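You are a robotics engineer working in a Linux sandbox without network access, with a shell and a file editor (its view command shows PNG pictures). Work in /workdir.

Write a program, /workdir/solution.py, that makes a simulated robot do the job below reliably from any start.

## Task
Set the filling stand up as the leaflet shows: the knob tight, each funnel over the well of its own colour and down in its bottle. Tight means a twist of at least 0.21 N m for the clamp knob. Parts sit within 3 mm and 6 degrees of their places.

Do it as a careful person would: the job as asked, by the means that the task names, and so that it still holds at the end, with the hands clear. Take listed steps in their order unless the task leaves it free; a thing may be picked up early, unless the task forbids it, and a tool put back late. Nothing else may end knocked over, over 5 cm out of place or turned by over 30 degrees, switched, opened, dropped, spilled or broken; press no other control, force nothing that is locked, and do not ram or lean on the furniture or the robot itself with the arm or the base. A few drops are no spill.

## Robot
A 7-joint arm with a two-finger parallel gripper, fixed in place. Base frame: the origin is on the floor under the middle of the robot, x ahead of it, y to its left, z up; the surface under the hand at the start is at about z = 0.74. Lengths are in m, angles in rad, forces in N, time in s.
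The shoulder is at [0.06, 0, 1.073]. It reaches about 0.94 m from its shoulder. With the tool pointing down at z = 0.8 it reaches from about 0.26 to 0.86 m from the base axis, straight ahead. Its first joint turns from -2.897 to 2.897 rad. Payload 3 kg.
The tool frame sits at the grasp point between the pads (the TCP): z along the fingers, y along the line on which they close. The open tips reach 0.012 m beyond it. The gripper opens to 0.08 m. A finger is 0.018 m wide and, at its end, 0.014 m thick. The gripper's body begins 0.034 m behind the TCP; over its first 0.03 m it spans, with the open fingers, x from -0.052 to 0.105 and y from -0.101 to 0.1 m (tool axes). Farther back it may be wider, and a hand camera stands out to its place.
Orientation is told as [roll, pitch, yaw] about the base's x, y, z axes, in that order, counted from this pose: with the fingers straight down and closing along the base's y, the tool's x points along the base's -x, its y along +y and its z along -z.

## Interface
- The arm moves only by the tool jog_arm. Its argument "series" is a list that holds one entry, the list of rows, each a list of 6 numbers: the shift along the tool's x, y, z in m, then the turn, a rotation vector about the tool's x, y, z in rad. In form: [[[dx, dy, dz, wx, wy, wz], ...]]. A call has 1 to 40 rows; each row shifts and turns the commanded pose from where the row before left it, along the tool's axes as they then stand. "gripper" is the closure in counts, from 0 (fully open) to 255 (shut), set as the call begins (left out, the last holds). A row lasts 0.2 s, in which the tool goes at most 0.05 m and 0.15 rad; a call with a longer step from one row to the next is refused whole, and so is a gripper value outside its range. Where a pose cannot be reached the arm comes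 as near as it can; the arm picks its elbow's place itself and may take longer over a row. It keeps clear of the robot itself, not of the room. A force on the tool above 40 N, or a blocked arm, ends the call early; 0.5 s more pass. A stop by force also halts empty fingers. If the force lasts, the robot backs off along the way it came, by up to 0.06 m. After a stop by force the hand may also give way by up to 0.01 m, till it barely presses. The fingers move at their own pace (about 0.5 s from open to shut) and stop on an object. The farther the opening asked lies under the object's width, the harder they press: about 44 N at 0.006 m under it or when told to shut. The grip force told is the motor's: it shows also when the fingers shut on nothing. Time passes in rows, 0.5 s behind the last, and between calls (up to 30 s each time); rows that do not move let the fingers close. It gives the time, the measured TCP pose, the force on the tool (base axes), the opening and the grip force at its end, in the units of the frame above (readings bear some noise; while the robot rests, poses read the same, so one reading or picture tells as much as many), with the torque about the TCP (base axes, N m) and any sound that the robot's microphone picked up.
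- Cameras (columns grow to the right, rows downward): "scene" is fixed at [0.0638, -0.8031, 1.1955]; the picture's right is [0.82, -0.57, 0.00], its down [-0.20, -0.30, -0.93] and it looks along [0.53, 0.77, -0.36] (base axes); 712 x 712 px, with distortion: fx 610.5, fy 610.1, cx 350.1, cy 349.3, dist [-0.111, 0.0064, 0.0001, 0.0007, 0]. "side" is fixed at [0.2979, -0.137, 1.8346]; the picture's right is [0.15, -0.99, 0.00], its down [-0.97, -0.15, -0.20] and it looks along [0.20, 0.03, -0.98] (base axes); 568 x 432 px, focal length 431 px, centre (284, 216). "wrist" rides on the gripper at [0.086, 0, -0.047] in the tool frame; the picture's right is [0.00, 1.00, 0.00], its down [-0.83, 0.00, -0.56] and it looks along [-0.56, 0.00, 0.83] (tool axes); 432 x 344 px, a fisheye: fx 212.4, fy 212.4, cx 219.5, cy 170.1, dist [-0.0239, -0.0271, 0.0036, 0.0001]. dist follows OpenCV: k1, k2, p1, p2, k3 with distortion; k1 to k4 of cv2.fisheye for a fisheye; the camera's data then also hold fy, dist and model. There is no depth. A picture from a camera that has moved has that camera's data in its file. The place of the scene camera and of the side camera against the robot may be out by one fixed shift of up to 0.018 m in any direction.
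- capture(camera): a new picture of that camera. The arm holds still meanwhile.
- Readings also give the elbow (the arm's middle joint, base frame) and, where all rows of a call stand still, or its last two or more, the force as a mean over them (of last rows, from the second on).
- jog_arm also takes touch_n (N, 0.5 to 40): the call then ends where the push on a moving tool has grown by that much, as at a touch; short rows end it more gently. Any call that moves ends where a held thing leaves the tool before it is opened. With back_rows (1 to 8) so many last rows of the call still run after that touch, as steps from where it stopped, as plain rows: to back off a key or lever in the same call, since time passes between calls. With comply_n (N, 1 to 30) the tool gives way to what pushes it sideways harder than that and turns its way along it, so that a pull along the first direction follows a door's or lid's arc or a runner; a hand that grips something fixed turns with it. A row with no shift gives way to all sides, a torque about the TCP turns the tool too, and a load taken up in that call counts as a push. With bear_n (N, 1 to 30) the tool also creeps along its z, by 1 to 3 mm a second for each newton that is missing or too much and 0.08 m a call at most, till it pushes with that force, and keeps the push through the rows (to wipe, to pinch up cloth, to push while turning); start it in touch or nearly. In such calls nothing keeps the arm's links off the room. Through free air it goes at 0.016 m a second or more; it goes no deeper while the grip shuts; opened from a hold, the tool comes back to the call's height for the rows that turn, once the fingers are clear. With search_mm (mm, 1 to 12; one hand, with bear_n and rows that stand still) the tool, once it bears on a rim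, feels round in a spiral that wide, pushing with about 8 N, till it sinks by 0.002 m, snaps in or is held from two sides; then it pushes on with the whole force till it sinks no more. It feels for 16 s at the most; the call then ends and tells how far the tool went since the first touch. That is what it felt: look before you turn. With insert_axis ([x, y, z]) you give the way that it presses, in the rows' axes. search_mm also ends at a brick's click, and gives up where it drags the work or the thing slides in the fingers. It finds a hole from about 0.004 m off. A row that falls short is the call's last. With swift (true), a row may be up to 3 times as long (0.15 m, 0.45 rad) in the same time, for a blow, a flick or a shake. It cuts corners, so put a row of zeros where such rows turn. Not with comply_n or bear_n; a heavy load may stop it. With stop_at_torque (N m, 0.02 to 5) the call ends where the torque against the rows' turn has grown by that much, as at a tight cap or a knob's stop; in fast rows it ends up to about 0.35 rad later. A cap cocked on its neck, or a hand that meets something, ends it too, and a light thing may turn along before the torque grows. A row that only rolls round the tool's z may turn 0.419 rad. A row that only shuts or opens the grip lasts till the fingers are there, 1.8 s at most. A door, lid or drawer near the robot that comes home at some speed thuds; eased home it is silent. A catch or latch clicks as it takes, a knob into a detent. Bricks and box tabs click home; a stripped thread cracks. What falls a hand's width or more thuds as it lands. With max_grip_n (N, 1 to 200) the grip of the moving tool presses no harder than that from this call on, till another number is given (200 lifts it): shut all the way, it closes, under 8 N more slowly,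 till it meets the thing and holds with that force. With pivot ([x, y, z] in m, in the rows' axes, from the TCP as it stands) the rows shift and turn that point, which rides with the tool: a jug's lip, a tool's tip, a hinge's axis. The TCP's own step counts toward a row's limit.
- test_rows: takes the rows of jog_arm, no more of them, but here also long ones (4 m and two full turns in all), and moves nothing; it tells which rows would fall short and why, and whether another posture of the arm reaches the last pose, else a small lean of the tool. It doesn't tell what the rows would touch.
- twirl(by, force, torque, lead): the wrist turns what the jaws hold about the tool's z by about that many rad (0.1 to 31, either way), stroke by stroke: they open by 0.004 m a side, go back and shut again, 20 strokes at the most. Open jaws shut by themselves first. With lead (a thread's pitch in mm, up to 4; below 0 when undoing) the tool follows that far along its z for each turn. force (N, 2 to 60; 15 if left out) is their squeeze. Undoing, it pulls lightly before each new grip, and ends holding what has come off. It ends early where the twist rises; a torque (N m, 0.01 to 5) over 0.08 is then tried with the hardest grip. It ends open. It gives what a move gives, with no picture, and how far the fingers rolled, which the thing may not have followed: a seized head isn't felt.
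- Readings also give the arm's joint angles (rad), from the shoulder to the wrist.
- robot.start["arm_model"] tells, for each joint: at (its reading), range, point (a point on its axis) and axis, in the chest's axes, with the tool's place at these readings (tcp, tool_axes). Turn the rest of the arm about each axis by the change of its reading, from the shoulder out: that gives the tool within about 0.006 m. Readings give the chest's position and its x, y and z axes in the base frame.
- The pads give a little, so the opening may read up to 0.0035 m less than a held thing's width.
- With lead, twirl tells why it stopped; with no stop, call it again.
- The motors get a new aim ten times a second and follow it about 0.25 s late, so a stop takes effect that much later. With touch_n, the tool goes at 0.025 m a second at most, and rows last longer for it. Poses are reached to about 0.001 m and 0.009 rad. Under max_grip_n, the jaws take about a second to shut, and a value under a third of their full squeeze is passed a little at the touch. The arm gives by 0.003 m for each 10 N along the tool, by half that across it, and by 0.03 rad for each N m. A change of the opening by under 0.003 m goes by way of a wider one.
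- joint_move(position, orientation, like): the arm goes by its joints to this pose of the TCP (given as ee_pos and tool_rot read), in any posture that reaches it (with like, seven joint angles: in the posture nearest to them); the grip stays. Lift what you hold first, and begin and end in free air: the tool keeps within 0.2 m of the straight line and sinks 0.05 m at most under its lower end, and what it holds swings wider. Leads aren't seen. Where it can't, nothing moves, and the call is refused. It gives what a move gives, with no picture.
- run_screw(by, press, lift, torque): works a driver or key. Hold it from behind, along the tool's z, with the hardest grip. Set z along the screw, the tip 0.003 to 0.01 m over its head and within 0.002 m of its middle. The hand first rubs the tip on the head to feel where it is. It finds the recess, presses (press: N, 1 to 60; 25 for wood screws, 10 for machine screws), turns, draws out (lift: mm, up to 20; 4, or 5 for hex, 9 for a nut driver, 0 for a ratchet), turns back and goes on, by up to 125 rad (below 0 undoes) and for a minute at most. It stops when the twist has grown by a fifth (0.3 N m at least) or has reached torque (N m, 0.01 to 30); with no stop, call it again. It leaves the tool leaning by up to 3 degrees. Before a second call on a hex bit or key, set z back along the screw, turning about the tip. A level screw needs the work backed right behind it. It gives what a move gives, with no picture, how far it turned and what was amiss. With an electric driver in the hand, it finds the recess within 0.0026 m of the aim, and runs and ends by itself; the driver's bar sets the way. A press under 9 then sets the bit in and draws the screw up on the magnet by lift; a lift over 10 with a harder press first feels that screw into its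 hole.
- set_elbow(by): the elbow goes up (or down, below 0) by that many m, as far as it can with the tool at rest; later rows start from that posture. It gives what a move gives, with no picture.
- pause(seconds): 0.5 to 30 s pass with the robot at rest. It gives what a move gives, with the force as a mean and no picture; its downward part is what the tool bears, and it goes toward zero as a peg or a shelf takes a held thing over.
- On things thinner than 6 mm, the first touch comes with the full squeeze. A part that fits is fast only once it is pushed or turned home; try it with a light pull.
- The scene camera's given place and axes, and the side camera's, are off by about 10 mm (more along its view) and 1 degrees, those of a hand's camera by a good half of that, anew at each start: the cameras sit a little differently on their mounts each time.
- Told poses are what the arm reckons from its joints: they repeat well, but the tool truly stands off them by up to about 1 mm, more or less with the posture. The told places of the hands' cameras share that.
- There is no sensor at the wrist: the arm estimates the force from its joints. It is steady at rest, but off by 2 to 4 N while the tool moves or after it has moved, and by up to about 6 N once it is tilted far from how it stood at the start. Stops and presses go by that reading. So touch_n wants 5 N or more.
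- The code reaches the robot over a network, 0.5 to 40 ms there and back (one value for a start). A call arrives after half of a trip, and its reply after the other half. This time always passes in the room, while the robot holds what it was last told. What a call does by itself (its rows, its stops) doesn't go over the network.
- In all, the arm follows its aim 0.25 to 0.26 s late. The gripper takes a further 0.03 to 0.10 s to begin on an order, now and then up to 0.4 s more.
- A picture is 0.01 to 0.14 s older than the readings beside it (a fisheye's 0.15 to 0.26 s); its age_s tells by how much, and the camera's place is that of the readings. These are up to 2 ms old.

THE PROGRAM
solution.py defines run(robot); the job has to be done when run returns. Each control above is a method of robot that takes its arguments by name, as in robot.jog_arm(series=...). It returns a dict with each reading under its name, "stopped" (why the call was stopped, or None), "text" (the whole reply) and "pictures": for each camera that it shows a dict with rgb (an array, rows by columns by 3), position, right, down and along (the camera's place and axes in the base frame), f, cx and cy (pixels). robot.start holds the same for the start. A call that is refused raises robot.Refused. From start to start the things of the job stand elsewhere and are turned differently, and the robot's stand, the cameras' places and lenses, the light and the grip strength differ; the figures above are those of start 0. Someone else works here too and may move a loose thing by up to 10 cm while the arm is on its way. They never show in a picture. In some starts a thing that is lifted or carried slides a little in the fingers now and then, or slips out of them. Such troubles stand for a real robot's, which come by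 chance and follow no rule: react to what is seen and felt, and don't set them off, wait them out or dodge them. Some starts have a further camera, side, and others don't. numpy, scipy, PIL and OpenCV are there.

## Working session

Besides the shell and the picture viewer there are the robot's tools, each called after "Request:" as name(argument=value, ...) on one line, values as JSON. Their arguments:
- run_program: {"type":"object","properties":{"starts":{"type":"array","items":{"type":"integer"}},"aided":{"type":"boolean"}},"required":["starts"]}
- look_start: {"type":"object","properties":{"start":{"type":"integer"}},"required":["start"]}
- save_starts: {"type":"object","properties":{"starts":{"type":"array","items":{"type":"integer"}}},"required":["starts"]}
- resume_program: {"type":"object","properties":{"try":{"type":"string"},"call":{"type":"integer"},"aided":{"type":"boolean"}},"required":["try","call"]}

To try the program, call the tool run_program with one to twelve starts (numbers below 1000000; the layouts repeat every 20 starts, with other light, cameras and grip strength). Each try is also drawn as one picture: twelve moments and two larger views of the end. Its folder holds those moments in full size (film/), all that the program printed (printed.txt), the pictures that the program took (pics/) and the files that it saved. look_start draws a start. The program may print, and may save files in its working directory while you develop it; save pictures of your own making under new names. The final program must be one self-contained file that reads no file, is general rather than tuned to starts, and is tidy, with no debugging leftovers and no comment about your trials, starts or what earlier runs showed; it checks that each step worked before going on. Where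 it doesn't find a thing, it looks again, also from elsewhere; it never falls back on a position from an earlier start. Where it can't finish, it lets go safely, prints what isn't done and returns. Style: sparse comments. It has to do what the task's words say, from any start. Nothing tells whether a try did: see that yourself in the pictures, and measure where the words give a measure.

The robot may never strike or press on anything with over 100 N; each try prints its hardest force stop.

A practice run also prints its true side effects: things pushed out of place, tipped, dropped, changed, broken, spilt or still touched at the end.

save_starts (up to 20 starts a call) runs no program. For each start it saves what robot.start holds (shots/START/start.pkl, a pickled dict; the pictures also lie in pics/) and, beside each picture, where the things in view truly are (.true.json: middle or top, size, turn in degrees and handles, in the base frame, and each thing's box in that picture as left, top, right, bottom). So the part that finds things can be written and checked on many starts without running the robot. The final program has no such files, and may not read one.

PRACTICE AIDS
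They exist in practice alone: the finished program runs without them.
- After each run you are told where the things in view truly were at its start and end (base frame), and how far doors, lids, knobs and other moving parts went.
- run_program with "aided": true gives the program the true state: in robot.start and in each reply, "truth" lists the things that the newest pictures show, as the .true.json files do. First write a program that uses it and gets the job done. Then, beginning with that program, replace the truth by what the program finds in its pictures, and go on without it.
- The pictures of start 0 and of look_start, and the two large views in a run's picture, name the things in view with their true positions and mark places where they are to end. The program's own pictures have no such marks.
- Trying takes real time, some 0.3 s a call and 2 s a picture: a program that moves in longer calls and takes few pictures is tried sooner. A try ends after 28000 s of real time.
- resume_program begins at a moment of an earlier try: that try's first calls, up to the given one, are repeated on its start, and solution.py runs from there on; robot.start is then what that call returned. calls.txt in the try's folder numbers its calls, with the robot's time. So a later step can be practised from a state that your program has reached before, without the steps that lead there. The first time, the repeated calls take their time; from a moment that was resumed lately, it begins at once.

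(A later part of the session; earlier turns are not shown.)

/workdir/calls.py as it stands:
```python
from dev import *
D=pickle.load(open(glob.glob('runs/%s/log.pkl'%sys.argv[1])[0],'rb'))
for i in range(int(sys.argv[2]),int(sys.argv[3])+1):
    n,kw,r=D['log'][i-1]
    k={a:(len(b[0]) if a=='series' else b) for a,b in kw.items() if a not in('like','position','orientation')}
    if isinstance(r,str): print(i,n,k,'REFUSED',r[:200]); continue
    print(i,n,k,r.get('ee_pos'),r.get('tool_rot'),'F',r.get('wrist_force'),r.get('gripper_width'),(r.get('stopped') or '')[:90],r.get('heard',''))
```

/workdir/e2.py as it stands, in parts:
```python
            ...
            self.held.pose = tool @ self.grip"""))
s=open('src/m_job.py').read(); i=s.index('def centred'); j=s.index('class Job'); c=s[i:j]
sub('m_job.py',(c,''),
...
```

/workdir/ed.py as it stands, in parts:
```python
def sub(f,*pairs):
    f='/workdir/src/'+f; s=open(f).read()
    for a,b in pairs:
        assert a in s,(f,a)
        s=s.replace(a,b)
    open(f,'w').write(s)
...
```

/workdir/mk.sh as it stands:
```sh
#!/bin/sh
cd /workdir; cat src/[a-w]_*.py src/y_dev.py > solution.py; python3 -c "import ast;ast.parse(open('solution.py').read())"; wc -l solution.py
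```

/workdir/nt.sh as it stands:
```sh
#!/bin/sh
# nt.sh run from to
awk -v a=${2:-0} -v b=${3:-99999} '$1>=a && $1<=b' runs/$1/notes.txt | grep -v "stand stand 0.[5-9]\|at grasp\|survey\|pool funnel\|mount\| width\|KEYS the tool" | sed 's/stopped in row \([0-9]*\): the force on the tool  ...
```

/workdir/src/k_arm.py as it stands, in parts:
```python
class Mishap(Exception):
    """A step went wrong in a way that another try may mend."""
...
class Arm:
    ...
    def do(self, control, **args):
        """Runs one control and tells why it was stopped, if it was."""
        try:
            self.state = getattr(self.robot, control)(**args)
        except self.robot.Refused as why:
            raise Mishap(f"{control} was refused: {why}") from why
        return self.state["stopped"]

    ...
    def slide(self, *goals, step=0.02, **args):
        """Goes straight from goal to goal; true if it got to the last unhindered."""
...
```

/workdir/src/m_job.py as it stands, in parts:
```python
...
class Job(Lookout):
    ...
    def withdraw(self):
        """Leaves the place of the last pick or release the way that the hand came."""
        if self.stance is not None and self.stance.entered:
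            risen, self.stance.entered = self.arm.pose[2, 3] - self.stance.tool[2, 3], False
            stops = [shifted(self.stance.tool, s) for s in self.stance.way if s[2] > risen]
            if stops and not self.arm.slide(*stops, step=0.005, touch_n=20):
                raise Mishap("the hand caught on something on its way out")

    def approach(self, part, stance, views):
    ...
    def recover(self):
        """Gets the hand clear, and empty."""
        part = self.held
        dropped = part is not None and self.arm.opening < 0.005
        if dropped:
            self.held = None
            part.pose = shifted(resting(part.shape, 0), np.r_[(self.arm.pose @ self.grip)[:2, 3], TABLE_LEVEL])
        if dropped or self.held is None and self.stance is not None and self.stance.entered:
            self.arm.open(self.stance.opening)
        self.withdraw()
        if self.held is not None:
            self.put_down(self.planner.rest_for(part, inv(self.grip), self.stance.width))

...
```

Request:
run_program(starts=[48,44,30,33,34,35,36,37])

```text
start 48: the program ran to its end; ended at 1207 s after 698 calls; force stops 0; side effects: none; picture: runs/022_start48/film.png
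truly, at the start (base frame, m): filling stand middle [0.439, 0.011, 0.845], turned -101.0 degrees; funnel bridge middle [0.582, 0.313, 0.765], turned -86.0 degrees; open bottle middle [0.857, 0.361, 0.764], turned 94.0 degrees; filling funnel middle [0.579, -0.209, 0.788], turned -131.0 degrees; strainer cup middle [0.59, 0.011, 0.756], turned -146.0 degrees; open bottle middle [0.711, 0.266, 0.825], turned -86.0 degrees; filling funnel middle [0.602, 0.113, 0.78], turned -144.0 degrees; strainer cup middle [0.612, -0.321, 0.764], turned 6.0 degrees; clamp knob middle [0.651, -0.251, 0.757], turned -23.0 degrees; parts board middle [0.644, -0.307, 0.772], turned -98.0 degrees
truly, at the end (base frame, m): filling stand middle [0.439, 0.011, 0.845], turned -101.0 degrees; funnel bridge middle [0.439, 0.01, 0.932], turned -101.0 degrees; open bottle middle [0.426, -0.055, 0.83], turned 141.0 degrees; filling funnel middle [0.453, 0.077, 0.923], turned 172.0 degrees; strainer cup middle [0.426, -0.056, 0.961], turned -145.0 degrees; open bottle middle [0.451, 0.077, 0.83], turned -96.0 degrees; filling funnel middle [0.427, -0.057, 0.923], turned -86.0 degrees; strainer cup middle [0.453, 0.077, 0.961], turned 47.0 degrees; clamp knob middle [0.439, 0.011, 0.946], turned -106.0 degrees
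Trying again: the bottle has slipped
Trying again: the funnel seems to have moved
Trying again: the hand caught on something on its way out
Trying again: the funnel has slipped
cpu 101 calls 698 t 1207

start 44: the program ran to its end; ended at 885 s after 494 calls; force stops 0; side effects: none; picture: runs/022_start44/film.png
truly, at the start (base frame, m): filling stand middle [0.563, -0.163, 0.845], turned 159.0 degrees; funnel bridge middle [0.583, 0.12, 0.765], turned -90.0 degrees; open bottle middle [0.449, 0.158, 0.817], turned -54.0 degrees; filling funnel middle [0.719, -0.59, 0.78], turned -66.0 degrees; strainer cup middle [0.419, -0.407, 0.756], turned -43.0 degrees; open bottle middle [0.729, 0.119, 0.825], turned -179.0 degrees; filling funnel middle [0.63, -0.382, 0.788], turned 130.0 degrees; strainer cup middle [0.608, -0.508, 0.764], turned 169.0 degrees; clamp knob middle [0.732, -0.155, 0.749], turned 47.0 degrees; parts board middle [0.658, 0.12, 0.751], turned -90.0 degrees
truly, at the end (base frame, m): filling stand middle [0.563, -0.164, 0.845], turned 159.0 degrees; funnel bridge middle [0.563, -0.164, 0.932], turned 159.0 degrees; open bottle middle [0.627, -0.189, 0.83], turned -92.0 degrees; filling funnel middle [0.626, -0.189, 0.923], turned -45.0 degrees; strainer cup middle [0.626, -0.189, 0.961], turned -12.0 degrees; open bottle middle [0.501, -0.139, 0.83], turned -176.0 degrees; filling funnel middle [0.499, -0.139, 0.923], turned -158.0 degrees; strainer cup middle [0.5, -0.141, 0.961], turned -168.0 degrees; clamp knob middle [0.563, -0.164, 0.946], turned -8.0 degrees
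cpu 59 calls 494 t 884

start 30: the program ran to its end; ended at 939 s after 511 calls; force stops 0; side effects: none; picture: runs/022_start30/film.png
truly, at the start (base frame, m): filling stand middle [0.546, 0.437, 0.845], turned -124.0 degrees; funnel bridge middle [0.292, 0.603, 0.765], turned -45.0 degrees; open bottle middle [0.207, 0.757, 0.817], turned 133.0 degrees; filling funnel middle [0.776, 0.252, 0.788], turned 81.0 degrees; strainer cup middle [0.662, 0.232, 0.764], turned 58.0 degrees; open bottle middle [0.486, 0.565, 0.817], turned 179.0 degrees; filling funnel middle [0.628, 0.126, 0.78], turned -147.0 degrees; strainer cup middle [0.746, 0.065, 0.756], turned 80.0 degrees; clamp knob middle [0.448, 0.151, 0.749], turned -92.0 degrees; parts board middle [0.727, 0.274, 0.772], turned -45.0 degrees
truly, at the end (base frame, m): filling stand middle [0.546, 0.437, 0.845], turned -124.0 degrees; funnel bridge middle [0.546, 0.436, 0.932], turned -124.0 degrees; open bottle middle [0.585, 0.494, 0.83], turned 96.0 degrees; filling funnel middle [0.584, 0.493, 0.923], turned 65.0 degrees; strainer cup middle [0.584, 0.493, 0.961], turned 81.0 degrees; open bottle middle [0.51, 0.38, 0.83], turned 159.0 degrees; filling funnel middle [0.509, 0.381, 0.923], turned -48.0 degrees; strainer cup middle [0.509, 0.381, 0.961], turned 109.0 degrees; clamp knob middle [0.546, 0.437, 0.946], turned -116.0 degrees; parts board middle [0.727, 0.274, 0.772], turned -45.0 degrees; leaflet middle [0.679, 0.692, 0.873], turned -43.0 degrees
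cpu 63 calls 511 t 939

start 33: the program ran to its end; ended at 1064 s after 600 calls; force stops 0; side effects: none; picture: runs/022_start33/film.png
truly, at the start (base frame, m): filling stand middle [0.617, -0.002, 0.845], turned -7.0 degrees; funnel bridge middle [0.583, 0.22, 0.765], turned -90.0 degrees; open bottle middle [0.863, 0.302, 0.764], turned -82.0 degrees; filling funnel middle [0.852, -0.335, 0.78], turned -8.0 degrees; strainer cup middle [0.482, -0.344, 0.756], turned 54.0 degrees; open bottle middle [0.457, 0.229, 0.817], turned -171.0 degrees; filling funnel middle [0.647, -0.468, 0.78], turned 48.0 degrees; strainer cup middle [0.454, -0.246, 0.756], turned 44.0 degrees; clamp knob middle [0.717, -0.183, 0.749], turned -138.0 degrees
truly, at the end (base frame, m): filling stand middle [0.616, -0.002, 0.845], turned -7.0 degrees; funnel bridge middle [0.617, -0.002, 0.932], turned 173.0 degrees; open bottle middle [0.548, 0.007, 0.83], turned 23.0 degrees; filling funnel middle [0.549, 0.007, 0.923], turned 16.0 degrees; strainer cup middle [0.55, 0.007, 0.961], turned 99.0 degrees; open bottle middle [0.685, -0.011, 0.83], turned -172.0 degrees; filling funnel middle [0.683, -0.01, 0.923], turned -43.0 degrees; strainer cup middle [0.684, -0.011, 0.961], turned 73.0 degrees; clamp knob middle [0.616, -0.002, 0.946], turned -174.0 degrees; leaflet middle [0.916, -0.068, 0.873], turned -94.0 degrees; parts board middle [0.658, 0.22, 0.751], turned -90.0 degrees
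Trying again: the hand caught on something on its way out
cpu 83 calls 600 t 1064

start 34: the program ran to its end; ended at 999 s after 568 calls; force stops 0; side effects: none; picture: runs/022_start34/film.png
truly, at the start (base frame, m): filling stand middle [0.618, 0.269, 0.845], turned -36.0 degrees; funnel bridge middle [0.683, 0.52, 0.765], turned -90.0 degrees; open bottle middle [0.571, 0.549, 0.817], turned 156.0 degrees; filling funnel middle [0.906, -0.008, 0.78], turned -55.0 degrees; strainer cup middle [0.85, -0.115, 0.763], turned -28.0 degrees; open bottle middle [0.812, 0.358, 0.817], turned 30.0 degrees; filling funnel middle [0.818, 0.133, 0.763], turned -160.0 degrees; strainer cup middle [0.697, -0.028, 0.764], turned 149.0 degrees; clamp knob middle [0.732, -0.148, 0.749], turned -23.0 degrees
truly, at the end (base frame, m): filling stand middle [0.618, 0.268, 0.845], turned -36.0 degrees; funnel bridge middle [0.618, 0.268, 0.932], turned -36.0 degrees; open bottle middle [0.674, 0.227, 0.83], turned 125.0 degrees; filling funnel middle [0.563, 0.308, 0.923], turned -44.0 degrees; strainer cup middle [0.564, 0.309, 0.961], turned 33.0 degrees; open bottle middle [0.564, 0.308, 0.83], turned 10.0 degrees; filling funnel middle [0.674, 0.228, 0.923], turned -86.0 degrees; strainer cup middle [0.673, 0.228, 0.961], turned -151.0 degrees; clamp knob middle [0.618, 0.268, 0.946], turned -24.0 degrees; parts board middle [0.75, -0.005, 0.772], turned -86.0 degrees
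cpu 68 calls 568 t 999

start 35: the program ran to its end; ended at 1106 s after 653 calls; force stops 0; side effects: none; picture: runs/022_start35/film.png
truly, at the start (base frame, m): filling stand middle [0.658, -0.099, 0.845], turned -95.0 degrees; funnel bridge middle [0.564, 0.171, 0.765], turned -96.0 degrees; open bottle middle [0.833, 0.182, 0.817], turned -94.0 degrees; filling funnel middle [0.776, -0.523, 0.78], turned -38.0 degrees; strainer cup middle [0.485, -0.218, 0.756], turned 87.0 degrees; open bottle middle [0.694, 0.355, 0.764], turned -179.0 degrees; filling funnel middle [0.56, -0.533, 0.78], turned -133.0 degrees; strainer cup middle [0.616, -0.34, 0.764], turned -173.0 degrees; clamp knob middle [0.642, -0.248, 0.75], turned 132.0 degrees
truly, at the end (base frame, m): filling stand middle [0.657, -0.099, 0.845], turned -95.0 degrees; funnel bridge middle [0.657, -0.098, 0.932], turned -95.0 degrees; open bottle middle [0.664, -0.03, 0.83], turned -58.0 degrees; filling funnel middle [0.664, -0.03, 0.923], turned 15.0 degrees; strainer cup middle [0.663, -0.031, 0.961], turned 111.0 degrees; open bottle middle [0.652, -0.165, 0.83], turned 161.0 degrees; filling funnel middle [0.652, -0.166, 0.923], turned -99.0 degrees; strainer cup middle [0.651, -0.166, 0.961], turned -158.0 degrees; clamp knob middle [0.657, -0.099, 0.946], turned -103.0 degrees; leaflet middle [0.899, -0.109, 0.873], turned -90.0 degrees; parts board middle [0.658, -0.37, 0.772], turned -90.0 degrees; parts board middle [0.639, 0.163, 0.751], turned -96.0 degrees
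Trying again: the knob seems to have moved
Trying again: the knob isn't tight yet
cpu 78 calls 653 t 1106

start 36: the program ran to its end; ended at 1032 s after 575 calls; force stops 0; side effects: none; picture: runs/022_start36/film.png
truly, at the start (base frame, m): filling stand middle [0.417, 0.296, 0.845], turned 41.0 degrees; funnel bridge middle [0.279, 0.571, 0.765], turned -55.0 degrees; open bottle middle [0.48, 0.776, 0.764], turned -58.0 degrees; filling funnel middle [0.85, 0.142, 0.788], turned 157.0 degrees; strainer cup middle [0.587, 0.391, 0.756], turned -144.0 degrees; open bottle middle [0.51, 0.485, 0.817], turned -146.0 degrees; filling funnel middle [0.568, 0.575, 0.78], turned 67.0 degrees; strainer cup middle [0.775, 0.071, 0.764], turned -91.0 degrees; clamp knob middle [0.685, 0.445, 0.749], turned -129.0 degrees; parts board middle [0.34, 0.614, 0.751], turned -55.0 degrees
truly, at the end (base frame, m): filling stand middle [0.417, 0.296, 0.845], turned 41.0 degrees; funnel bridge middle [0.416, 0.296, 0.932], turned -139.0 degrees; open bottle middle [0.467, 0.339, 0.83], turned 172.0 degrees; filling funnel middle [0.366, 0.252, 0.923], turned -24.0 degrees; strainer cup middle [0.467, 0.34, 0.961], turned -135.0 degrees; open bottle middle [0.366, 0.251, 0.83], turned -116.0 degrees; filling funnel middle [0.468, 0.34, 0.923], turned 17.0 degrees; strainer cup middle [0.366, 0.252, 0.961], turned -52.0 degrees; clamp knob middle [0.417, 0.296, 0.946], turned -171.0 degrees
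cpu 80 calls 575 t 1032

start 37: the program ran to its end; ended at 1067 s after 598 calls; force stops 0; side effects: none; picture: runs/022_start37/film.png
truly, at the start (base frame, m): filling stand middle [0.5, -0.015, 0.845], turned -5.0 degrees; funnel bridge middle [0.539, 0.227, 0.765], turned -76.0 degrees; open bottle middle [0.802, 0.3, 0.764], turned -82.0 degrees; filling funnel middle [0.49, -0.403, 0.78], turned -73.0 degrees; strainer cup middle [0.551, -0.232, 0.764], turned -80.0 degrees; open bottle middle [0.779, 0.082, 0.764], turned -167.0 degrees; filling funnel middle [0.674, -0.413, 0.788], turned -86.0 degrees; strainer cup middle [0.582, -0.446, 0.761], turned -108.0 degrees; clamp knob middle [0.602, -0.151, 0.749], turned -8.0 degrees; parts board middle [0.658, -0.32, 0.772], turned -90.0 degrees
truly, at the end (base frame, m): filling stand middle [0.5, -0.015, 0.845], turned -5.0 degrees; funnel bridge middle [0.5, -0.015, 0.932], turned 175.0 degrees; open bottle middle [0.566, -0.02, 0.83], turned 48.0 degrees; filling funnel middle [0.432, -0.009, 0.923], turned 16.0 degrees; strainer cup middle [0.433, -0.009, 0.961], turned 108.0 degrees; open bottle middle [0.432, -0.008, 0.83], turned 118.0 degrees; filling funnel middle [0.568, -0.021, 0.923], turned -159.0 degrees; strainer cup middle [0.568, -0.02, 0.961], turned 99.0 degrees; clamp knob middle [0.5, -0.015, 0.946], turned -13.0 degrees; parts board middle [0.612, 0.245, 0.751], turned -76.0 degrees
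Trying again: the bottle seems to have moved
cpu 100 calls 598 t 1067
```

```bash
cd /workdir && cp -r src bak/src_v5 && for r in runs/022_*; do echo == $r; grep -E "wind|twirl|PRINT" $r/notes.txt | cut -c1-110 | awk '{printf "%s | ", $0} END {print ""}' | sed 's/ wind / /g' | cut -c1-900; done; ls runs/022_start48 runs/022_start48/film; cat runs/022_start48/printed.txt | head -30
```

```text
== runs/022_start30
265 twirl None 19.37 0.9557 2.065 | 266 twirl None 15.53 0.9516 2.056 | 267 twirl the twist at the wrist rose to the torque asked for 3.543 0.9514 -1.22 | 279 0.1133 0.0295 -1.15 | 280 0.3233 0.0295 -1.08 | 281 0.3733 0.0295 -1.007 | 282 0.4033 0.0301 -0.929 | 283 0.3233 0.0307 -0.853 | 511 PRINT cpu 63 calls 511 t 939 | 
== runs/022_start33
292 PRINT Trying again: the hand caught on something on its way out | 352 twirl None 18.85 0.9555 1.714 | 353 twirl None 15.71 0.9527 1.723 | 354 twirl the twist at the wrist rose to the torque asked for 3.211 0.9522 -1.089 | 366 -0.055 0.0301 -1.309 | 367 -0.105 0.0294 -1.222 | 368 0.255 0.029 -1.161 | 369 0.215 0.029 -1.082 | 370 0.355 0.029 -1.004 | 371 0.535 0.029 -0.927 | 372 0.675 0.0294 -0.852 | 373 0.475 0.0301 -0.768 | 600 PRINT cpu 83 calls 600 t 1064 | 
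== runs/022_start34
285 twirl None 19.55 0.9552 2.07 | 286 twirl None 15.53 0.9518 2.065 | 287 twirl the twist at the wrist rose to the torque asked for 3.403 0.9516 -1.604 | 299 0.08 0.0312 -1.319 | 300 0.18 0.0314 -1.243 | 301 0.15 0.0312 -1.161 | 302 0.05 0.031 -1.086 | 303 -0.01 0.0305 -1.009 | 304 -0.17 0.0298 -0.925 | 305 0.08 0.0293 -0.855 | 306 0.38 0.0293 -0.787 | 307 0.47 0.0293 -0.709 | 308 0.29 0.0293 -0.635 | 309 0.33 0.03 -0.559 | 310 0.28 0.0307 -0.473 | 568 PRINT cpu 68 calls 568 t 999 | 
== runs/022_start35
257 PRINT Trying again: the knob seems to have moved | 346 twirl None 19.37 0.9553 2.058 | 347 twirl None 15.36 0.9522 1.766 | 348 twirl the twist at the wrist rose to the torque asked for 3.77 0.9521 -1.541 | 360 0.1533 0.0312 -1.299 | 361 0.1133 0.0314 -1.222 | 362 0.02333 0.0314 -1.145 | 363 0.09333 0.0314 -1.059 | 364 -0.1267 0.0312 -0.979 | 365 -0.1467 0.0305 -0.902 | 366 -0.2067 0.03 -0.826 | 367 0.1733 0.0293 -0.756 | 368 0.2333 0.0298 -0.686 | 369 0.2333 0.0305 -0.607 | 381 PRINT Trying again: the knob isn't tight yet | 399 twirl the twist at the wrist rose to the torque asked for 1.03 0.9518 -1.288 | 411 0.225 0.031 -1.306 | 412 0.375 0.0312 -1.23 | 413 0.305 0.0314 -1.154 | 653 PRINT cpu 78 calls 653 t 1106 | 
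== runs/022_start36
315 twirl None 18.85 0.955 1.735 | 316 twirl None 15.71 0.9523 1.747 | 317 twirl the twist at the wrist rose to the torque asked for 3.752 0.9518 -1.377 | 329 0.3417 0.0292 -1.358 | 330 0.3617 0.0292 -1.281 | 331 0.5317 0.0292 -1.201 | 332 0.4417 0.0292 -1.122 | 333 0.5417 0.0292 -1.049 | 334 0.4617 0.0299 -0.963 | 335 0.4717 0.0306 -0.883 | 575 PRINT cpu 80 calls 575 t 1032 | 
== runs/022_start37
167 PRINT Trying again: the bottle seems to have moved | 335 twirl None 18.85 0.9555 1.702 | 336 twirl None 15.71 0.9521 1.716 | 337 twirl the twist at the wrist rose to the torque asked for 3.892 0.9504 -1.489 | 349 0.3817 0.0303 -1.339 | 350 0.4817 0.0303 -1.264 | 351 0.5117 0.0306 -1.182 | 352 0.3317 0.0309 -1.103 | 353 0.2917 0.0313 -1.021 | 598 PRINT cpu 100 calls 598 t 1067 | 
== runs/022_start44
264 twirl None 18.85 0.9556 1.778 | 265 twirl None 15.53 0.9521 1.642 | 266 twirl the twist at the wrist rose to the torque asked for 3.77 0.9512 -1.237 | 278 0.1783 0.0292 -1.302 | 279 0.3583 0.0292 -1.227 | 280 0.3583 0.0292 -1.15 | 281 0.2883 0.0292 -1.073 | 282 0.6383 0.0292 -0.993 | 283 0.5683 0.0296 -0.913 | 284 0.5883 0.0302 -0.834 | 494 PRINT cpu 59 calls 494 t 884 | 
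== runs/022_start48
99 PRINT Trying again: the bottle has slipped | 352 twirl None 19.55 0.955 2.077 | 353 twirl None 15.71 0.9515 2.073 | 354 twirl the twist at the wrist rose to the torque asked for 3.77 0.9506 -0.777 | 366 0.4767 0.0304 -1.358 | 367 0.5667 0.0304 -1.286 | 368 0.4967 0.0309 -1.21 | 369 0.4367 0.0312 -1.131 | 370 0.2967 0.0312 -1.051 | 371 0.3267 0.0312 -0.97 | 372 0.1467 0.0309 -0.895 | 373 0.2167 0.0304 -0.819 | 374 -0.07333 0.0296 -0.742 | 375 0.2367 0.0291 -0.675 | 376 0.5867 0.0291 -0.606 | 377 0.6467 0.0294 -0.527 | 378 0.5967 0.0302 -0.449 | 413 PRINT Trying again: the funnel seems to have moved | 513 PRINT Trying again: the hand caught on something on its way out | 515 PRINT Trying again: the funnel has slipped | 698 PRINT cpu 101 calls 698 t 1207 | 
runs/022_start48:
calls.txt
film
film.png
log.pkl
notes.txt
pics
printed.txt
solution.py

runs/022_start48/film:
00_0s.png
01_34s.png
02_86s.png
03_135s.png
04_194s.png
05_244s.png
06_340s.png
07_424s.png
08_680s.png
09_940s.png
10_1043s.png
11_1207s.png
Trying again: the bottle has slipped
Trying again: the funnel seems to have moved
Trying again: the hand caught on something on its way out
Trying again: the funnel has slipped
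cpu 101 calls 698 t 1207
```

View /workdir/runs/022_start48/film.png

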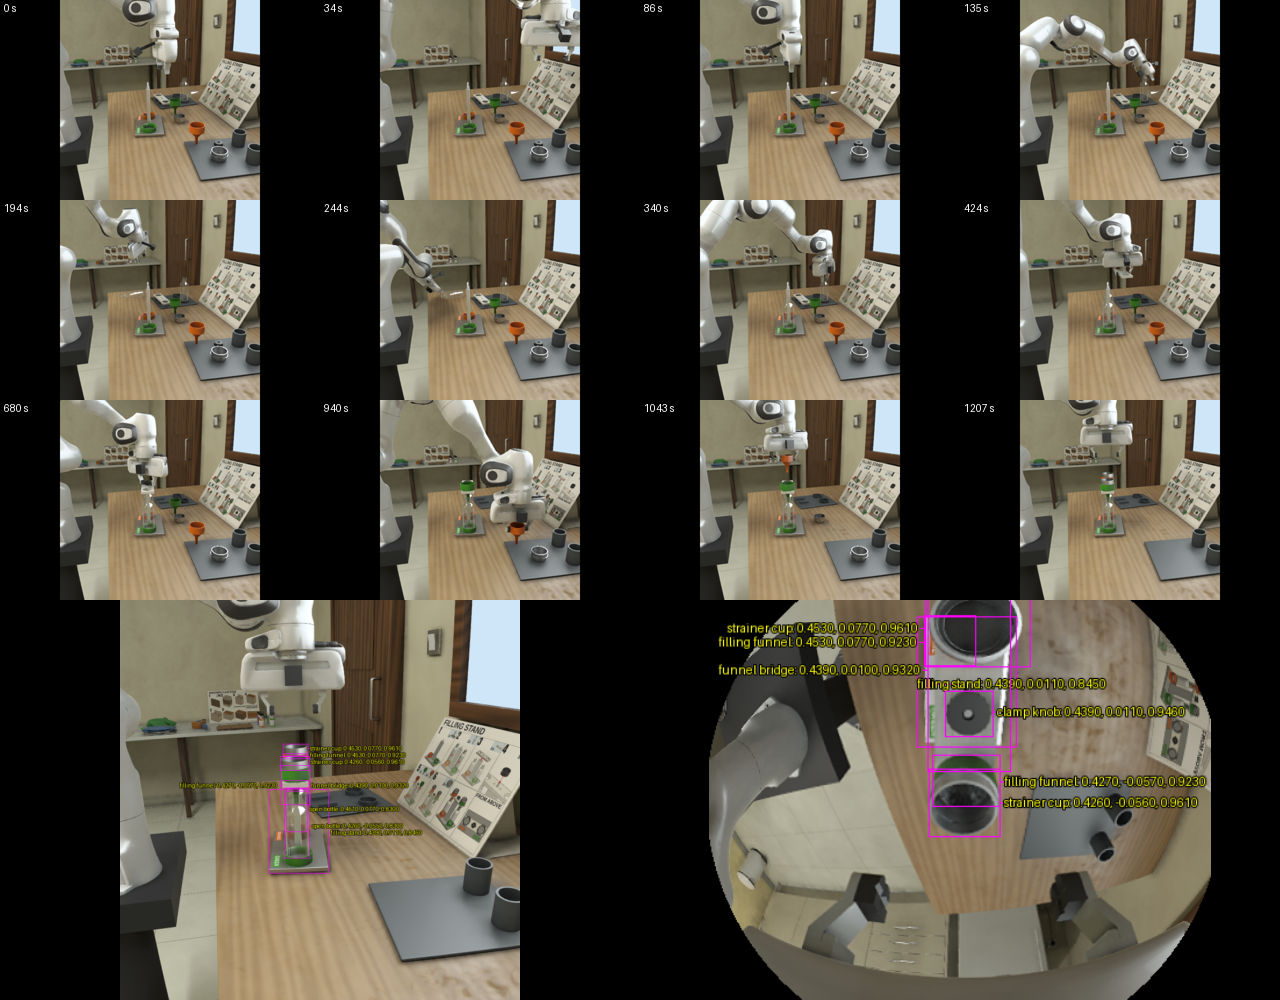

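```bash
cd /workdir && ./nt.sh 022_start48 60 200; echo; ./nt.sh 022_start48 385 560; python3 calls.py 022_start48 88 102;  python3 calls.py 022_start48 504 520
```

```text
69 confirm bottle 0.39 at[0.858 0.36 0.765] t90.5; (1.0mm 0.5deg)
69 plan 2.77 None 28.52 [-3.51 0.88 22.63]
76 approach bottle 0.40 at[0.858 0.36 0.764] t90.5; 0.3961 0.9797 (0.1mm 0.1deg)
79 approach bottle 0.38 at[0.858 0.36 0.764] t90.4; 0.3501 0.9862 (0.5mm 0.2deg)
87 held bottle 0.1684 0.2835 0.1151 [-2.18 -0.85 -1.02] (3.8mm 2.1deg)
91 held bottle 0.1902 0.2885 0.07004 [0.74 -0.89 0.22] (2.7mm 1.9deg)
97 held bottle 0.3715 0.3974 0.02586 [-3.12 0.24 1.21] (2.3mm 1.6deg)
99 PRINT Trying again: the bottle has slipped
111 confirm bottle 0.12 at[0.469 0.476 0.813] t0.0; (28.6mm 0.0deg)
127 pool bottle 0.22 at[0.299 0.374 0.821] t0.1; bottle 0.17 at[0.388 0.462 0.823] t0.4; bottle 0.08 at[0.363 0.509 0.823] t0.8; bottle 0.05 at[0.271 
127 pool bottle 0.75 at[0.411 0.466 0.765] t89.3; bottle 0.75 at[0.411 0.466 0.765] t89.3; bottle 0.75 at[0.411 0.466 0.765] t89.4; bottle 0.39 at[0.3
127 find again bottle 0.22 bottle 0.75 at[0.411 0.466 0.765] t89.3;
138 confirm bottle 0.46 at[0.412 0.466 0.765] t90.5; (1.8mm 1.3deg)
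138 plan 0.9827 0.063 45.46 [0.0 0.0 145.0]
144 approach bottle 0.47 at[0.412 0.466 0.765] t90.4; 0.4589 0.9655 (0.4mm 0.1deg)
147 approach bottle 0.44 at[0.412 0.467 0.764] t90.3; 0.4378 0.9792 (0.4mm 0.1deg)
155 held bottle 0.02542 0.4738 0.4484 [-17.05 -0.13 15.5] (45.8mm 17.1deg)
159 held bottle 0.006449 0.4567 0.4319 [-18.29 -0.33 16.38] (45.7mm 15.8deg)
166 held bottle 0.1778 0.2845 0.1067 [1.27 0.49 2.33] (2.7mm 0.3deg)
170 held bottle 0.173 0.2765 0.09448 [1.24 0.52 2.49] (2.9mm 0.3deg)
173 held bottle 0.2302 0.2943 0.06405 [2.51 0.11 1.48] (2.5mm 1.2deg)
174 over bottle 0.46 at[0.427 -0.055 0.856] t0.3; [0.48 0.44 27.76]
175 down 0.004157 [-0.6 -4.0 2.5] touch 14
187 confirm bottle 0.27 at[0.426 -0.056 0.831] t0.0; (2.4mm 0.0deg)
187 sits bottle [-0.9 -0.73 2.2] 2.7e-06

392 confirm knob 0.60 at[0.44 0.01 0.946] t0.0; (0.2mm 0.0deg)
405 confirm funnel 0.84 at[0.602 0.113 0.78] t0.0; (1.1mm 0.2deg)
405 plan 0.1948 0.0995 0 [0.0 0.0 74.2]
410 approach funnel 0.84 at[0.602 0.113 0.78] t0.0; 0.8118 0.9955 (0.1mm 0.0deg)
413 approach funnel 0.63 at[0.602 0.113 0.78] t0.0; -0.005457 0.9954 (0.0mm 0.0deg)
413 PRINT Trying again: the funnel seems to have moved
427 confirm funnel 0.00 at[0.604 0.112 0.781] t0.1; (2.2mm 0.1deg)
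441 find again funnel 0.22 funnel 0.68 at[0.722 0.052 0.759] t66.7;
451 confirm funnel 0.72 at[0.722 0.052 0.76] t67.0; (1.1mm 0.5deg)
451 plan 0.6465 0.0995 36.97 [0.0 0.0 63.4]
455 approach funnel 0.75 at[0.722 0.053 0.76] t67.0; 0.7959 0.9216 (0.1mm 0.1deg)
458 approach funnel 0.80 at[0.722 0.053 0.76] t66.9; 0.8065 0.8495 (0.2mm 0.1deg)
466 held funnel 0.7381 0.7165 -0.02157 [-0.14 -0.18 -0.13] (0.4mm 0.4deg)
471 held funnel 0.6634 0.6648 0.001381 [-0.88 -0.1 -0.19] (1.7mm 1.3deg)
474 held funnel 0.6389 0.6562 0.01732 [-1.35 0.02 -0.41] (2.8mm 2.3deg)
475 over funnel 0.72 at[0.427 -0.056 0.988] t0.3; [0.04 0.3 64.85]
476 down 0.0005481 [0.2 -1.9 3.0] touch 35
489 confirm funnel 0.80 at[0.427 -0.058 0.923] t0.0; (1.2mm 0.0deg)
489 sits funnel [0.63 0.26 0.44] 4.436e-06
500 confirm funnel 0.83 at[0.579 -0.21 0.788] t0.0; (0.5mm 0.1deg)
500 plan 0.01998 0.0995 0 [0.0 0.0 67.0]
504 approach funnel 0.85 at[0.579 -0.21 0.788] t0.0; 0.8605 0.9955 (0.1mm 0.0deg)
507 approach funnel 0.85 at[0.579 -0.21 0.788] t0.0; 0.8199 0.9954 (0.2mm 0.0deg)
513 PRINT Trying again: the hand caught on something on its way out
515 PRINT Trying again: the funnel has slipped
526 confirm funnel 0.00 at[0.729 -0.264 0.773] t0.1; (7.1mm 0.1deg)
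539 find again funnel 0.22 funnel 0.80 at[0.579 -0.21 0.788] t0.1;
551 confirm funnel 0.84 at[0.579 -0.21 0.788] t0.0; (0.2mm 0.1deg)
551 plan 0.02129 0.0995 0 [0.0 0.0 67.0]
556 approach funnel 0.86 at[0.579 -0.21 0.788] t0.0; 0.8555 0.9955 (0.2mm 0.0deg)
559 approach funnel 0.86 at[0.579 -0.21 0.788] t0.0; 0.8538 0.9679 (0.3mm 0.0deg)
88 jog_arm {'series': 2, 'touch_n': 9} [0.7848, 0.3656, 0.8914] [0.272, 0.424, -2.964] F [-0.6, -3.6, -1.1] 0.0442  
89 pause {'seconds': 0.5} [0.7848, 0.3656, 0.8911] [0.274, 0.424, -2.964] F [-0.4, -4.2, -1.1] 0.0442  
90 capture {'camera': 'wrist'} None None F None None  
91 jog_arm {'series': 2, 'touch_n': 9} [0.7845, 0.3667, 0.8668] [0.272, 0.424, -2.964] F [1.0, -3.2, 1.2] 0.0442  
92 joint_move {} [0.7418, 0.36, 1.0304] [0.32, 0.47, -2.937] F [0.6, -5.0, 0.9] 0.0442  
93 joint_move {} [0.6784, 0.3115, 1.1271] [0.269, 0.426, -2.963] F [1.5, -3.4, 1.0] 0.0442  
94 joint_move {} [0.5783, 0.398, 0.964] [-0.012, 0.134, 1.747] F [1.2, -1.4, -0.7] 0.0442  
95 joint_move {} [0.4322, 0.47, 0.8686] [0.075, 0.45, 0.241] F [0.1, -3.5, 0.3] 0.0434  
96 pause {'seconds': 0.5} [0.4321, 0.47, 0.8685] [0.075, 0.45, 0.241] F [-0.1, -2.5, -0.5] 0.0434  
97 capture {'camera': 'wrist'} None None F None None  
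98 jog_arm {'series': 5, 'touch_n': 9} [0.4178, 0.4685, 0.7997] [0.07, 0.447, 0.228] F [0.7, -1.9, 9.5] 0.0187 stopped in row 5: the force on the tool changed by as much as was asked; the commanded pos 
99 jog_arm {'series': 34, 'touch_n': 6} [0.4182, 0.4692, 0.8024] [0.074, 0.442, 0.23] F [1.2, -5.3, 8.3] 0.0 stopped in row 2: the force on the tool changed by as much as was asked; the commanded pos 
100 jog_arm {'series': 1, 'gripper': 28} [0.4182, 0.4688, 0.8025] [0.074, 0.443, 0.23] F [0.6, -2.2, -2.0] 0.071  
101 jog_arm {'series': 14, 'touch_n': 20} [0.4323, 0.4702, 0.8663] [0.07, 0.45, 0.234] F [1.9, -4.9, -0.2] 0.071  
102 joint_move {} [0.4463, 0.4786, 0.9453] [0.002, 0.295, 0.37] F [-0.9, -0.7, -1.0] 0.071  
504 capture {'camera': 'wrist'} None None F None None  
505 jog_arm {'series': 12, 'touch_n': 9} [0.579, -0.2099, 0.8546] [0.002, 0.003, -1.696] F [-0.7, -2.6, 1.8] 0.0796  
506 pause {'seconds': 0.5} [0.579, -0.2099, 0.8548] [0.002, 0.003, -1.696] F [-0.3, -1.9, 1.6] 0.0796  
507 capture {'camera': 'wrist'} None None F None None  
508 jog_arm {'series': 9, 'touch_n': 9} [0.5801, -0.2108, 0.8153] [0.002, 0.003, -1.696] F [0.9, -0.8, -0.4] 0.0796  
509 jog_arm {'series': 1, 'gripper': 255, 'max_grip_n': 6} [0.58, -0.2109, 0.8155] [0.002, 0.002, -1.696] F [1.0, -0.6, -0.3] 0.058  
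510 jog_arm {'series': 1, 'gripper': 255, 'max_grip_n': 6} [0.58, -0.2109, 0.8155] [0.002, 0.002, -1.696] F [1.0, -0.5, -0.2] 0.058  
511 jog_arm {'series': 1, 'gripper': 255, 'max_grip_n': 30} [0.5801, -0.2109, 0.8155] [0.002, 0.002, -1.696] F [1.1, -0.5, -0.2] 0.0577  
512 jog_arm {'series': 5, 'touch_n': 12} [0.5789, -0.2092, 0.835] [0.002, -0.007, -1.688] F [0.4, -2.8, -0.3] 0.0577  
513 jog_arm {'series': 17, 'touch_n': 20} [0.5795, -0.2098, 0.8727] [-0.003, 0.003, -1.697] F [0.0, -4.3, 0.9] 0.0117 stopped in row 10: the held thing left the tool; the commanded pose is now the measured on 
514 joint_move {} [0.6625, -0.2404, 0.8895] [-0.005, 0.003, -1.625] F [-0.1, -5.4, 0.7] 0.0  
515 joint_move {} [0.7284, -0.2656, 0.9068] [-0.002, 0.003, -1.55] F [1.3, -1.4, 0.1] 0.0  
516 jog_arm {'series': 1, 'gripper': 0} [0.7286, -0.2657, 0.9066] [-0.002, 0.003, -1.55] F [1.9, -1.3, 2.7] 0.0801  
517 joint_move {} [0.7266, -0.2747, 0.9004] [0.004, 0.3, -1.95] F [-0.3, -3.5, 1.4] 0.0801  
518 pause {'seconds': 0.5} [0.7266, -0.2747, 0.9005] [0.004, 0.3, -1.946] F [-0.8, -4.3, 1.8] 0.0801  
519 capture {'camera': 'wrist'} None None F None None  
520 joint_move {} [0.7292, -0.2611, 0.8939] [0.016, 0.113, -0.616] F [1.3, -2.6, -1.2] 0.0801  
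```

```bash
cd /workdir && ./nt.sh 022_start33 255 345; python3 calls.py 022_start33 280 298
```

```text
266 recheck knob 0.3187
266 confirm bridge 0.73 at[0.617 -0.002 0.932] t0.0; (0.3mm 0.3deg)
266 sits bridge [0.3 0.27 0.11] 3.622e-06
277 confirm knob 0.66 at[0.717 -0.183 0.749] t0.0; (1.1mm 1.2deg)
277 plan 0.6309 0.0515 2.587 [0.19 1.03 16.85]
283 approach knob 0.68 at[0.717 -0.183 0.749] t0.0; 0.6776 0.9901 (0.2mm 0.0deg)
286 approach knob 0.69 at[0.717 -0.183 0.749] t0.0; 0.6129 0.9901 (0.1mm 0.0deg)
292 PRINT Trying again: the hand caught on something on its way out
303 confirm knob 0.67 at[0.728 -0.182 0.749] t0.0; (11.1mm 0.0deg)
303 plan 0.693 0.0515 2.587 [0.18 1.04 16.85]
309 approach knob 0.67 at[0.728 -0.182 0.749] t0.0; 0.6412 0.9901 (0.2mm 0.0deg)
312 approach knob 0.71 at[0.728 -0.182 0.749] t0.0; 0.6784 0.9901 (0.1mm 0.0deg)
320 held knob 0.5252 0.5867 0.06151 [2.87 0.36 -2.1] (3.8mm 1.7deg)
324 held knob 0.5883 0.6702 0.06525 [3.18 0.51 -2.19] (4.1mm 1.8deg)
328 held knob 0.7035 0.7168 0.01335 [0.13 0.38 -0.05] (0.4mm 0.1deg)
331 held knob 0.7035 0.7052 0.001737 [0.08 0.39 -0.03] (0.4mm 0.2deg)
332 over knob 0.67 at[0.617 -0.003 0.971] t0.1; [0.51 -0.53 16.62]
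333 down 0.008115 [0.6 1.1 2.3] touch 7
334 search 0.001515 stopped in row 3: it sank and bears again or is held from two sides; 
280 joint_move {} [0.7165, -0.1842, 0.8569] [0.0, 0.045, -1.751] F [0.9, 1.0, 0.5] 0.0738  
281 jog_arm {'series': 1, 'gripper': 86} [0.7166, -0.184, 0.8569] [0.0, 0.045, -1.751] F [0.9, 0.9, 0.8] 0.0528  
282 pause {'seconds': 0.5} [0.7166, -0.184, 0.8569] [0.0, 0.045, -1.751] F [0.9, 1.0, 0.8] 0.0528  
283 capture {'camera': 'wrist'} None None F None None  
284 jog_arm {'series': 13, 'touch_n': 9} [0.7172, -0.1825, 0.7976] [0.0, 0.045, -1.751] F [0.5, 1.1, 2.1] 0.0528  
285 pause {'seconds': 0.5} [0.7171, -0.1824, 0.7971] [0.0, 0.045, -1.751] F [0.3, 0.9, 1.9] 0.0528  
286 capture {'camera': 'wrist'} None None F None None  
287 jog_arm {'series': 10, 'touch_n': 9} [0.7172, -0.1822, 0.7577] [-0.002, 0.046, -1.742] F [0.8, 0.5, 1.7] 0.0528  
288 jog_arm {'series': 1, 'gripper': 255, 'max_grip_n': 6} [0.7171, -0.1824, 0.7577] [-0.002, 0.046, -1.742] F [1.2, 0.9, 1.9] 0.0304  
289 jog_arm {'series': 1, 'gripper': 255, 'max_grip_n': 6} [0.7171, -0.1824, 0.7577] [-0.002, 0.046, -1.742] F [1.2, 0.8, 1.7] 0.0304  
290 jog_arm {'series': 1, 'gripper': 255, 'max_grip_n': 30} [0.7171, -0.1824, 0.7577] [-0.002, 0.046, -1.742] F [1.1, 0.7, 1.6] 0.0301  
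291 jog_arm {'series': 5, 'touch_n': 12} [0.7167, -0.1826, 0.7762] [0.0, 0.046, -1.75] F [0.7, 0.7, -0.1] 0.0301  
292 jog_arm {'series': 17, 'touch_n': 20} [0.7168, -0.1826, 0.8093] [0.002, 0.046, -1.75] F [0.9, 1.4, 1.3] 0.0 stopped in row 9: the held thing left the tool; the commanded pose is now the measured one 
293 jog_arm {'series': 1, 'gripper': 86} [0.7169, -0.1825, 0.8094] [0.002, 0.046, -1.75] F [0.7, 1.3, 1.0] 0.0528  
294 joint_move {} [0.7151, -0.1908, 0.8763] [0.002, 0.3, -1.843] F [1.3, -0.2, 1.6] 0.0528  
295 pause {'seconds': 0.5} [0.7151, -0.1909, 0.8761] [0.002, 0.3, -1.843] F [1.2, -0.2, 1.1] 0.0528  
296 capture {'camera': 'wrist'} None None F None None  
297 joint_move {} [0.7041, -0.1974, 0.8723] [0.14, 0.044, -0.529] F [0.1, 1.5, 0.6] 0.0528  
298 joint_move {} [0.6953, -0.2039, 0.8726] [0.003, -0.002, 0.778] F [0.2, 0.7, 0.1] 0.0528  
```

```bash
cd /workdir && cat ed.py && cat t40.py && python3 - <<'E'
from ed import *
sub('src/m_job.py',
('''        part = self.held
        dropped = part is not None and self.arm.opening < 0.005
''','''        part = self.held
        if part is not None:
            self.arm.do("pause", seconds=1)
        dropped = part is not None and self.arm.opening < 0.005
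'''),
('''            if stops and not self.arm.slide(*stops, step=0.005, touch_n=20):
                raise Mishap("the hand caught on something on its way out")
''','''            if stops and not self.arm.slide(*stops, step=0.005, touch_n=20):
                raise Mishap(f"the way out was cut short ({self.arm.state['stopped']})")
'''))
E
./mk.sh
```

```text
def sub(f,*pairs):
    f='/workdir/src/'+f; s=open(f).read()
    for a,b in pairs:
        assert a in s,(f,a)
        s=s.replace(a,b)
    open(f,'w').write(s)
def between(f,a,b,new):
    f='/workdir/src/'+f; s=open(f).read(); i=s.index(a); j=s.index(b,i) if b else len(s)
    open(f,'w').write(s[:i]+new+s[j:])
from dev import *
class R0:
    def __init__(s,start): s.start=start
def offline(i):
    D=load(i); L=[l for l in D['log'] if l.get('pic') is not None and l['cam']=='wrist']
    job=Job(R0(D['start'])); views=pics(L,np.eye(4))
    job.furnish(views); job.gather(views,['stand']); job.stand=job.scene.named('stand')[0]
    job.tune([(on_table(job.stand),views)]); job.gather(views,WANTED)
    return D,job,views
def report(job,T):
    s=''
    for n,c in WANTED.items():
        B=job.scene.named(n)
        if len(B)<c: s+=' MISSING-'+n
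        for b in B:
            TT=[t for t in T if t['name'].split()[-1]==n.split()[-1]]
            if not TT: s+=' %s %.2f'%(n[:3],b.score); continue
            mid=b.middle if n!='stand' else b.pose[:3,3]+0.1055*UP
            t=min(TT,key=lambda t:norm(np.array(t['centre'])-mid)); e=norm(np.array(t['centre'])-mid)*1000
            tl=np.degrees(np.arccos(b.pose[2,2].clip(-1,1)))
            s+=' %s %.2f'%(n[:3],b.score)+('(%.0fmm!)'%e if e>5 else '')+('(t%d/%d!)'%(tl,t['tilt']) if abs(tl-t['tilt'])>10 else '')
    return s
if __name__=='__main__':
    for i in map(int,sys.argv[1:]):
        t=time.time(); D,job,views=offline(i)
        print(i,'%.0fs'%(time.time()-t),report(job,truth(D)),flush=True)
2045 solution.pyTraceback (most recent call last):
  File "<stdin>", line 2, in <module>
  File "/workdir/ed.py", line 2, in sub
    f='/workdir/src/'+f; s=open(f).read()
                           ~~~~^^^
FileNotFoundError: [Errno 2] No such file or directory: '/workdir/src/src/m_job.py'
```

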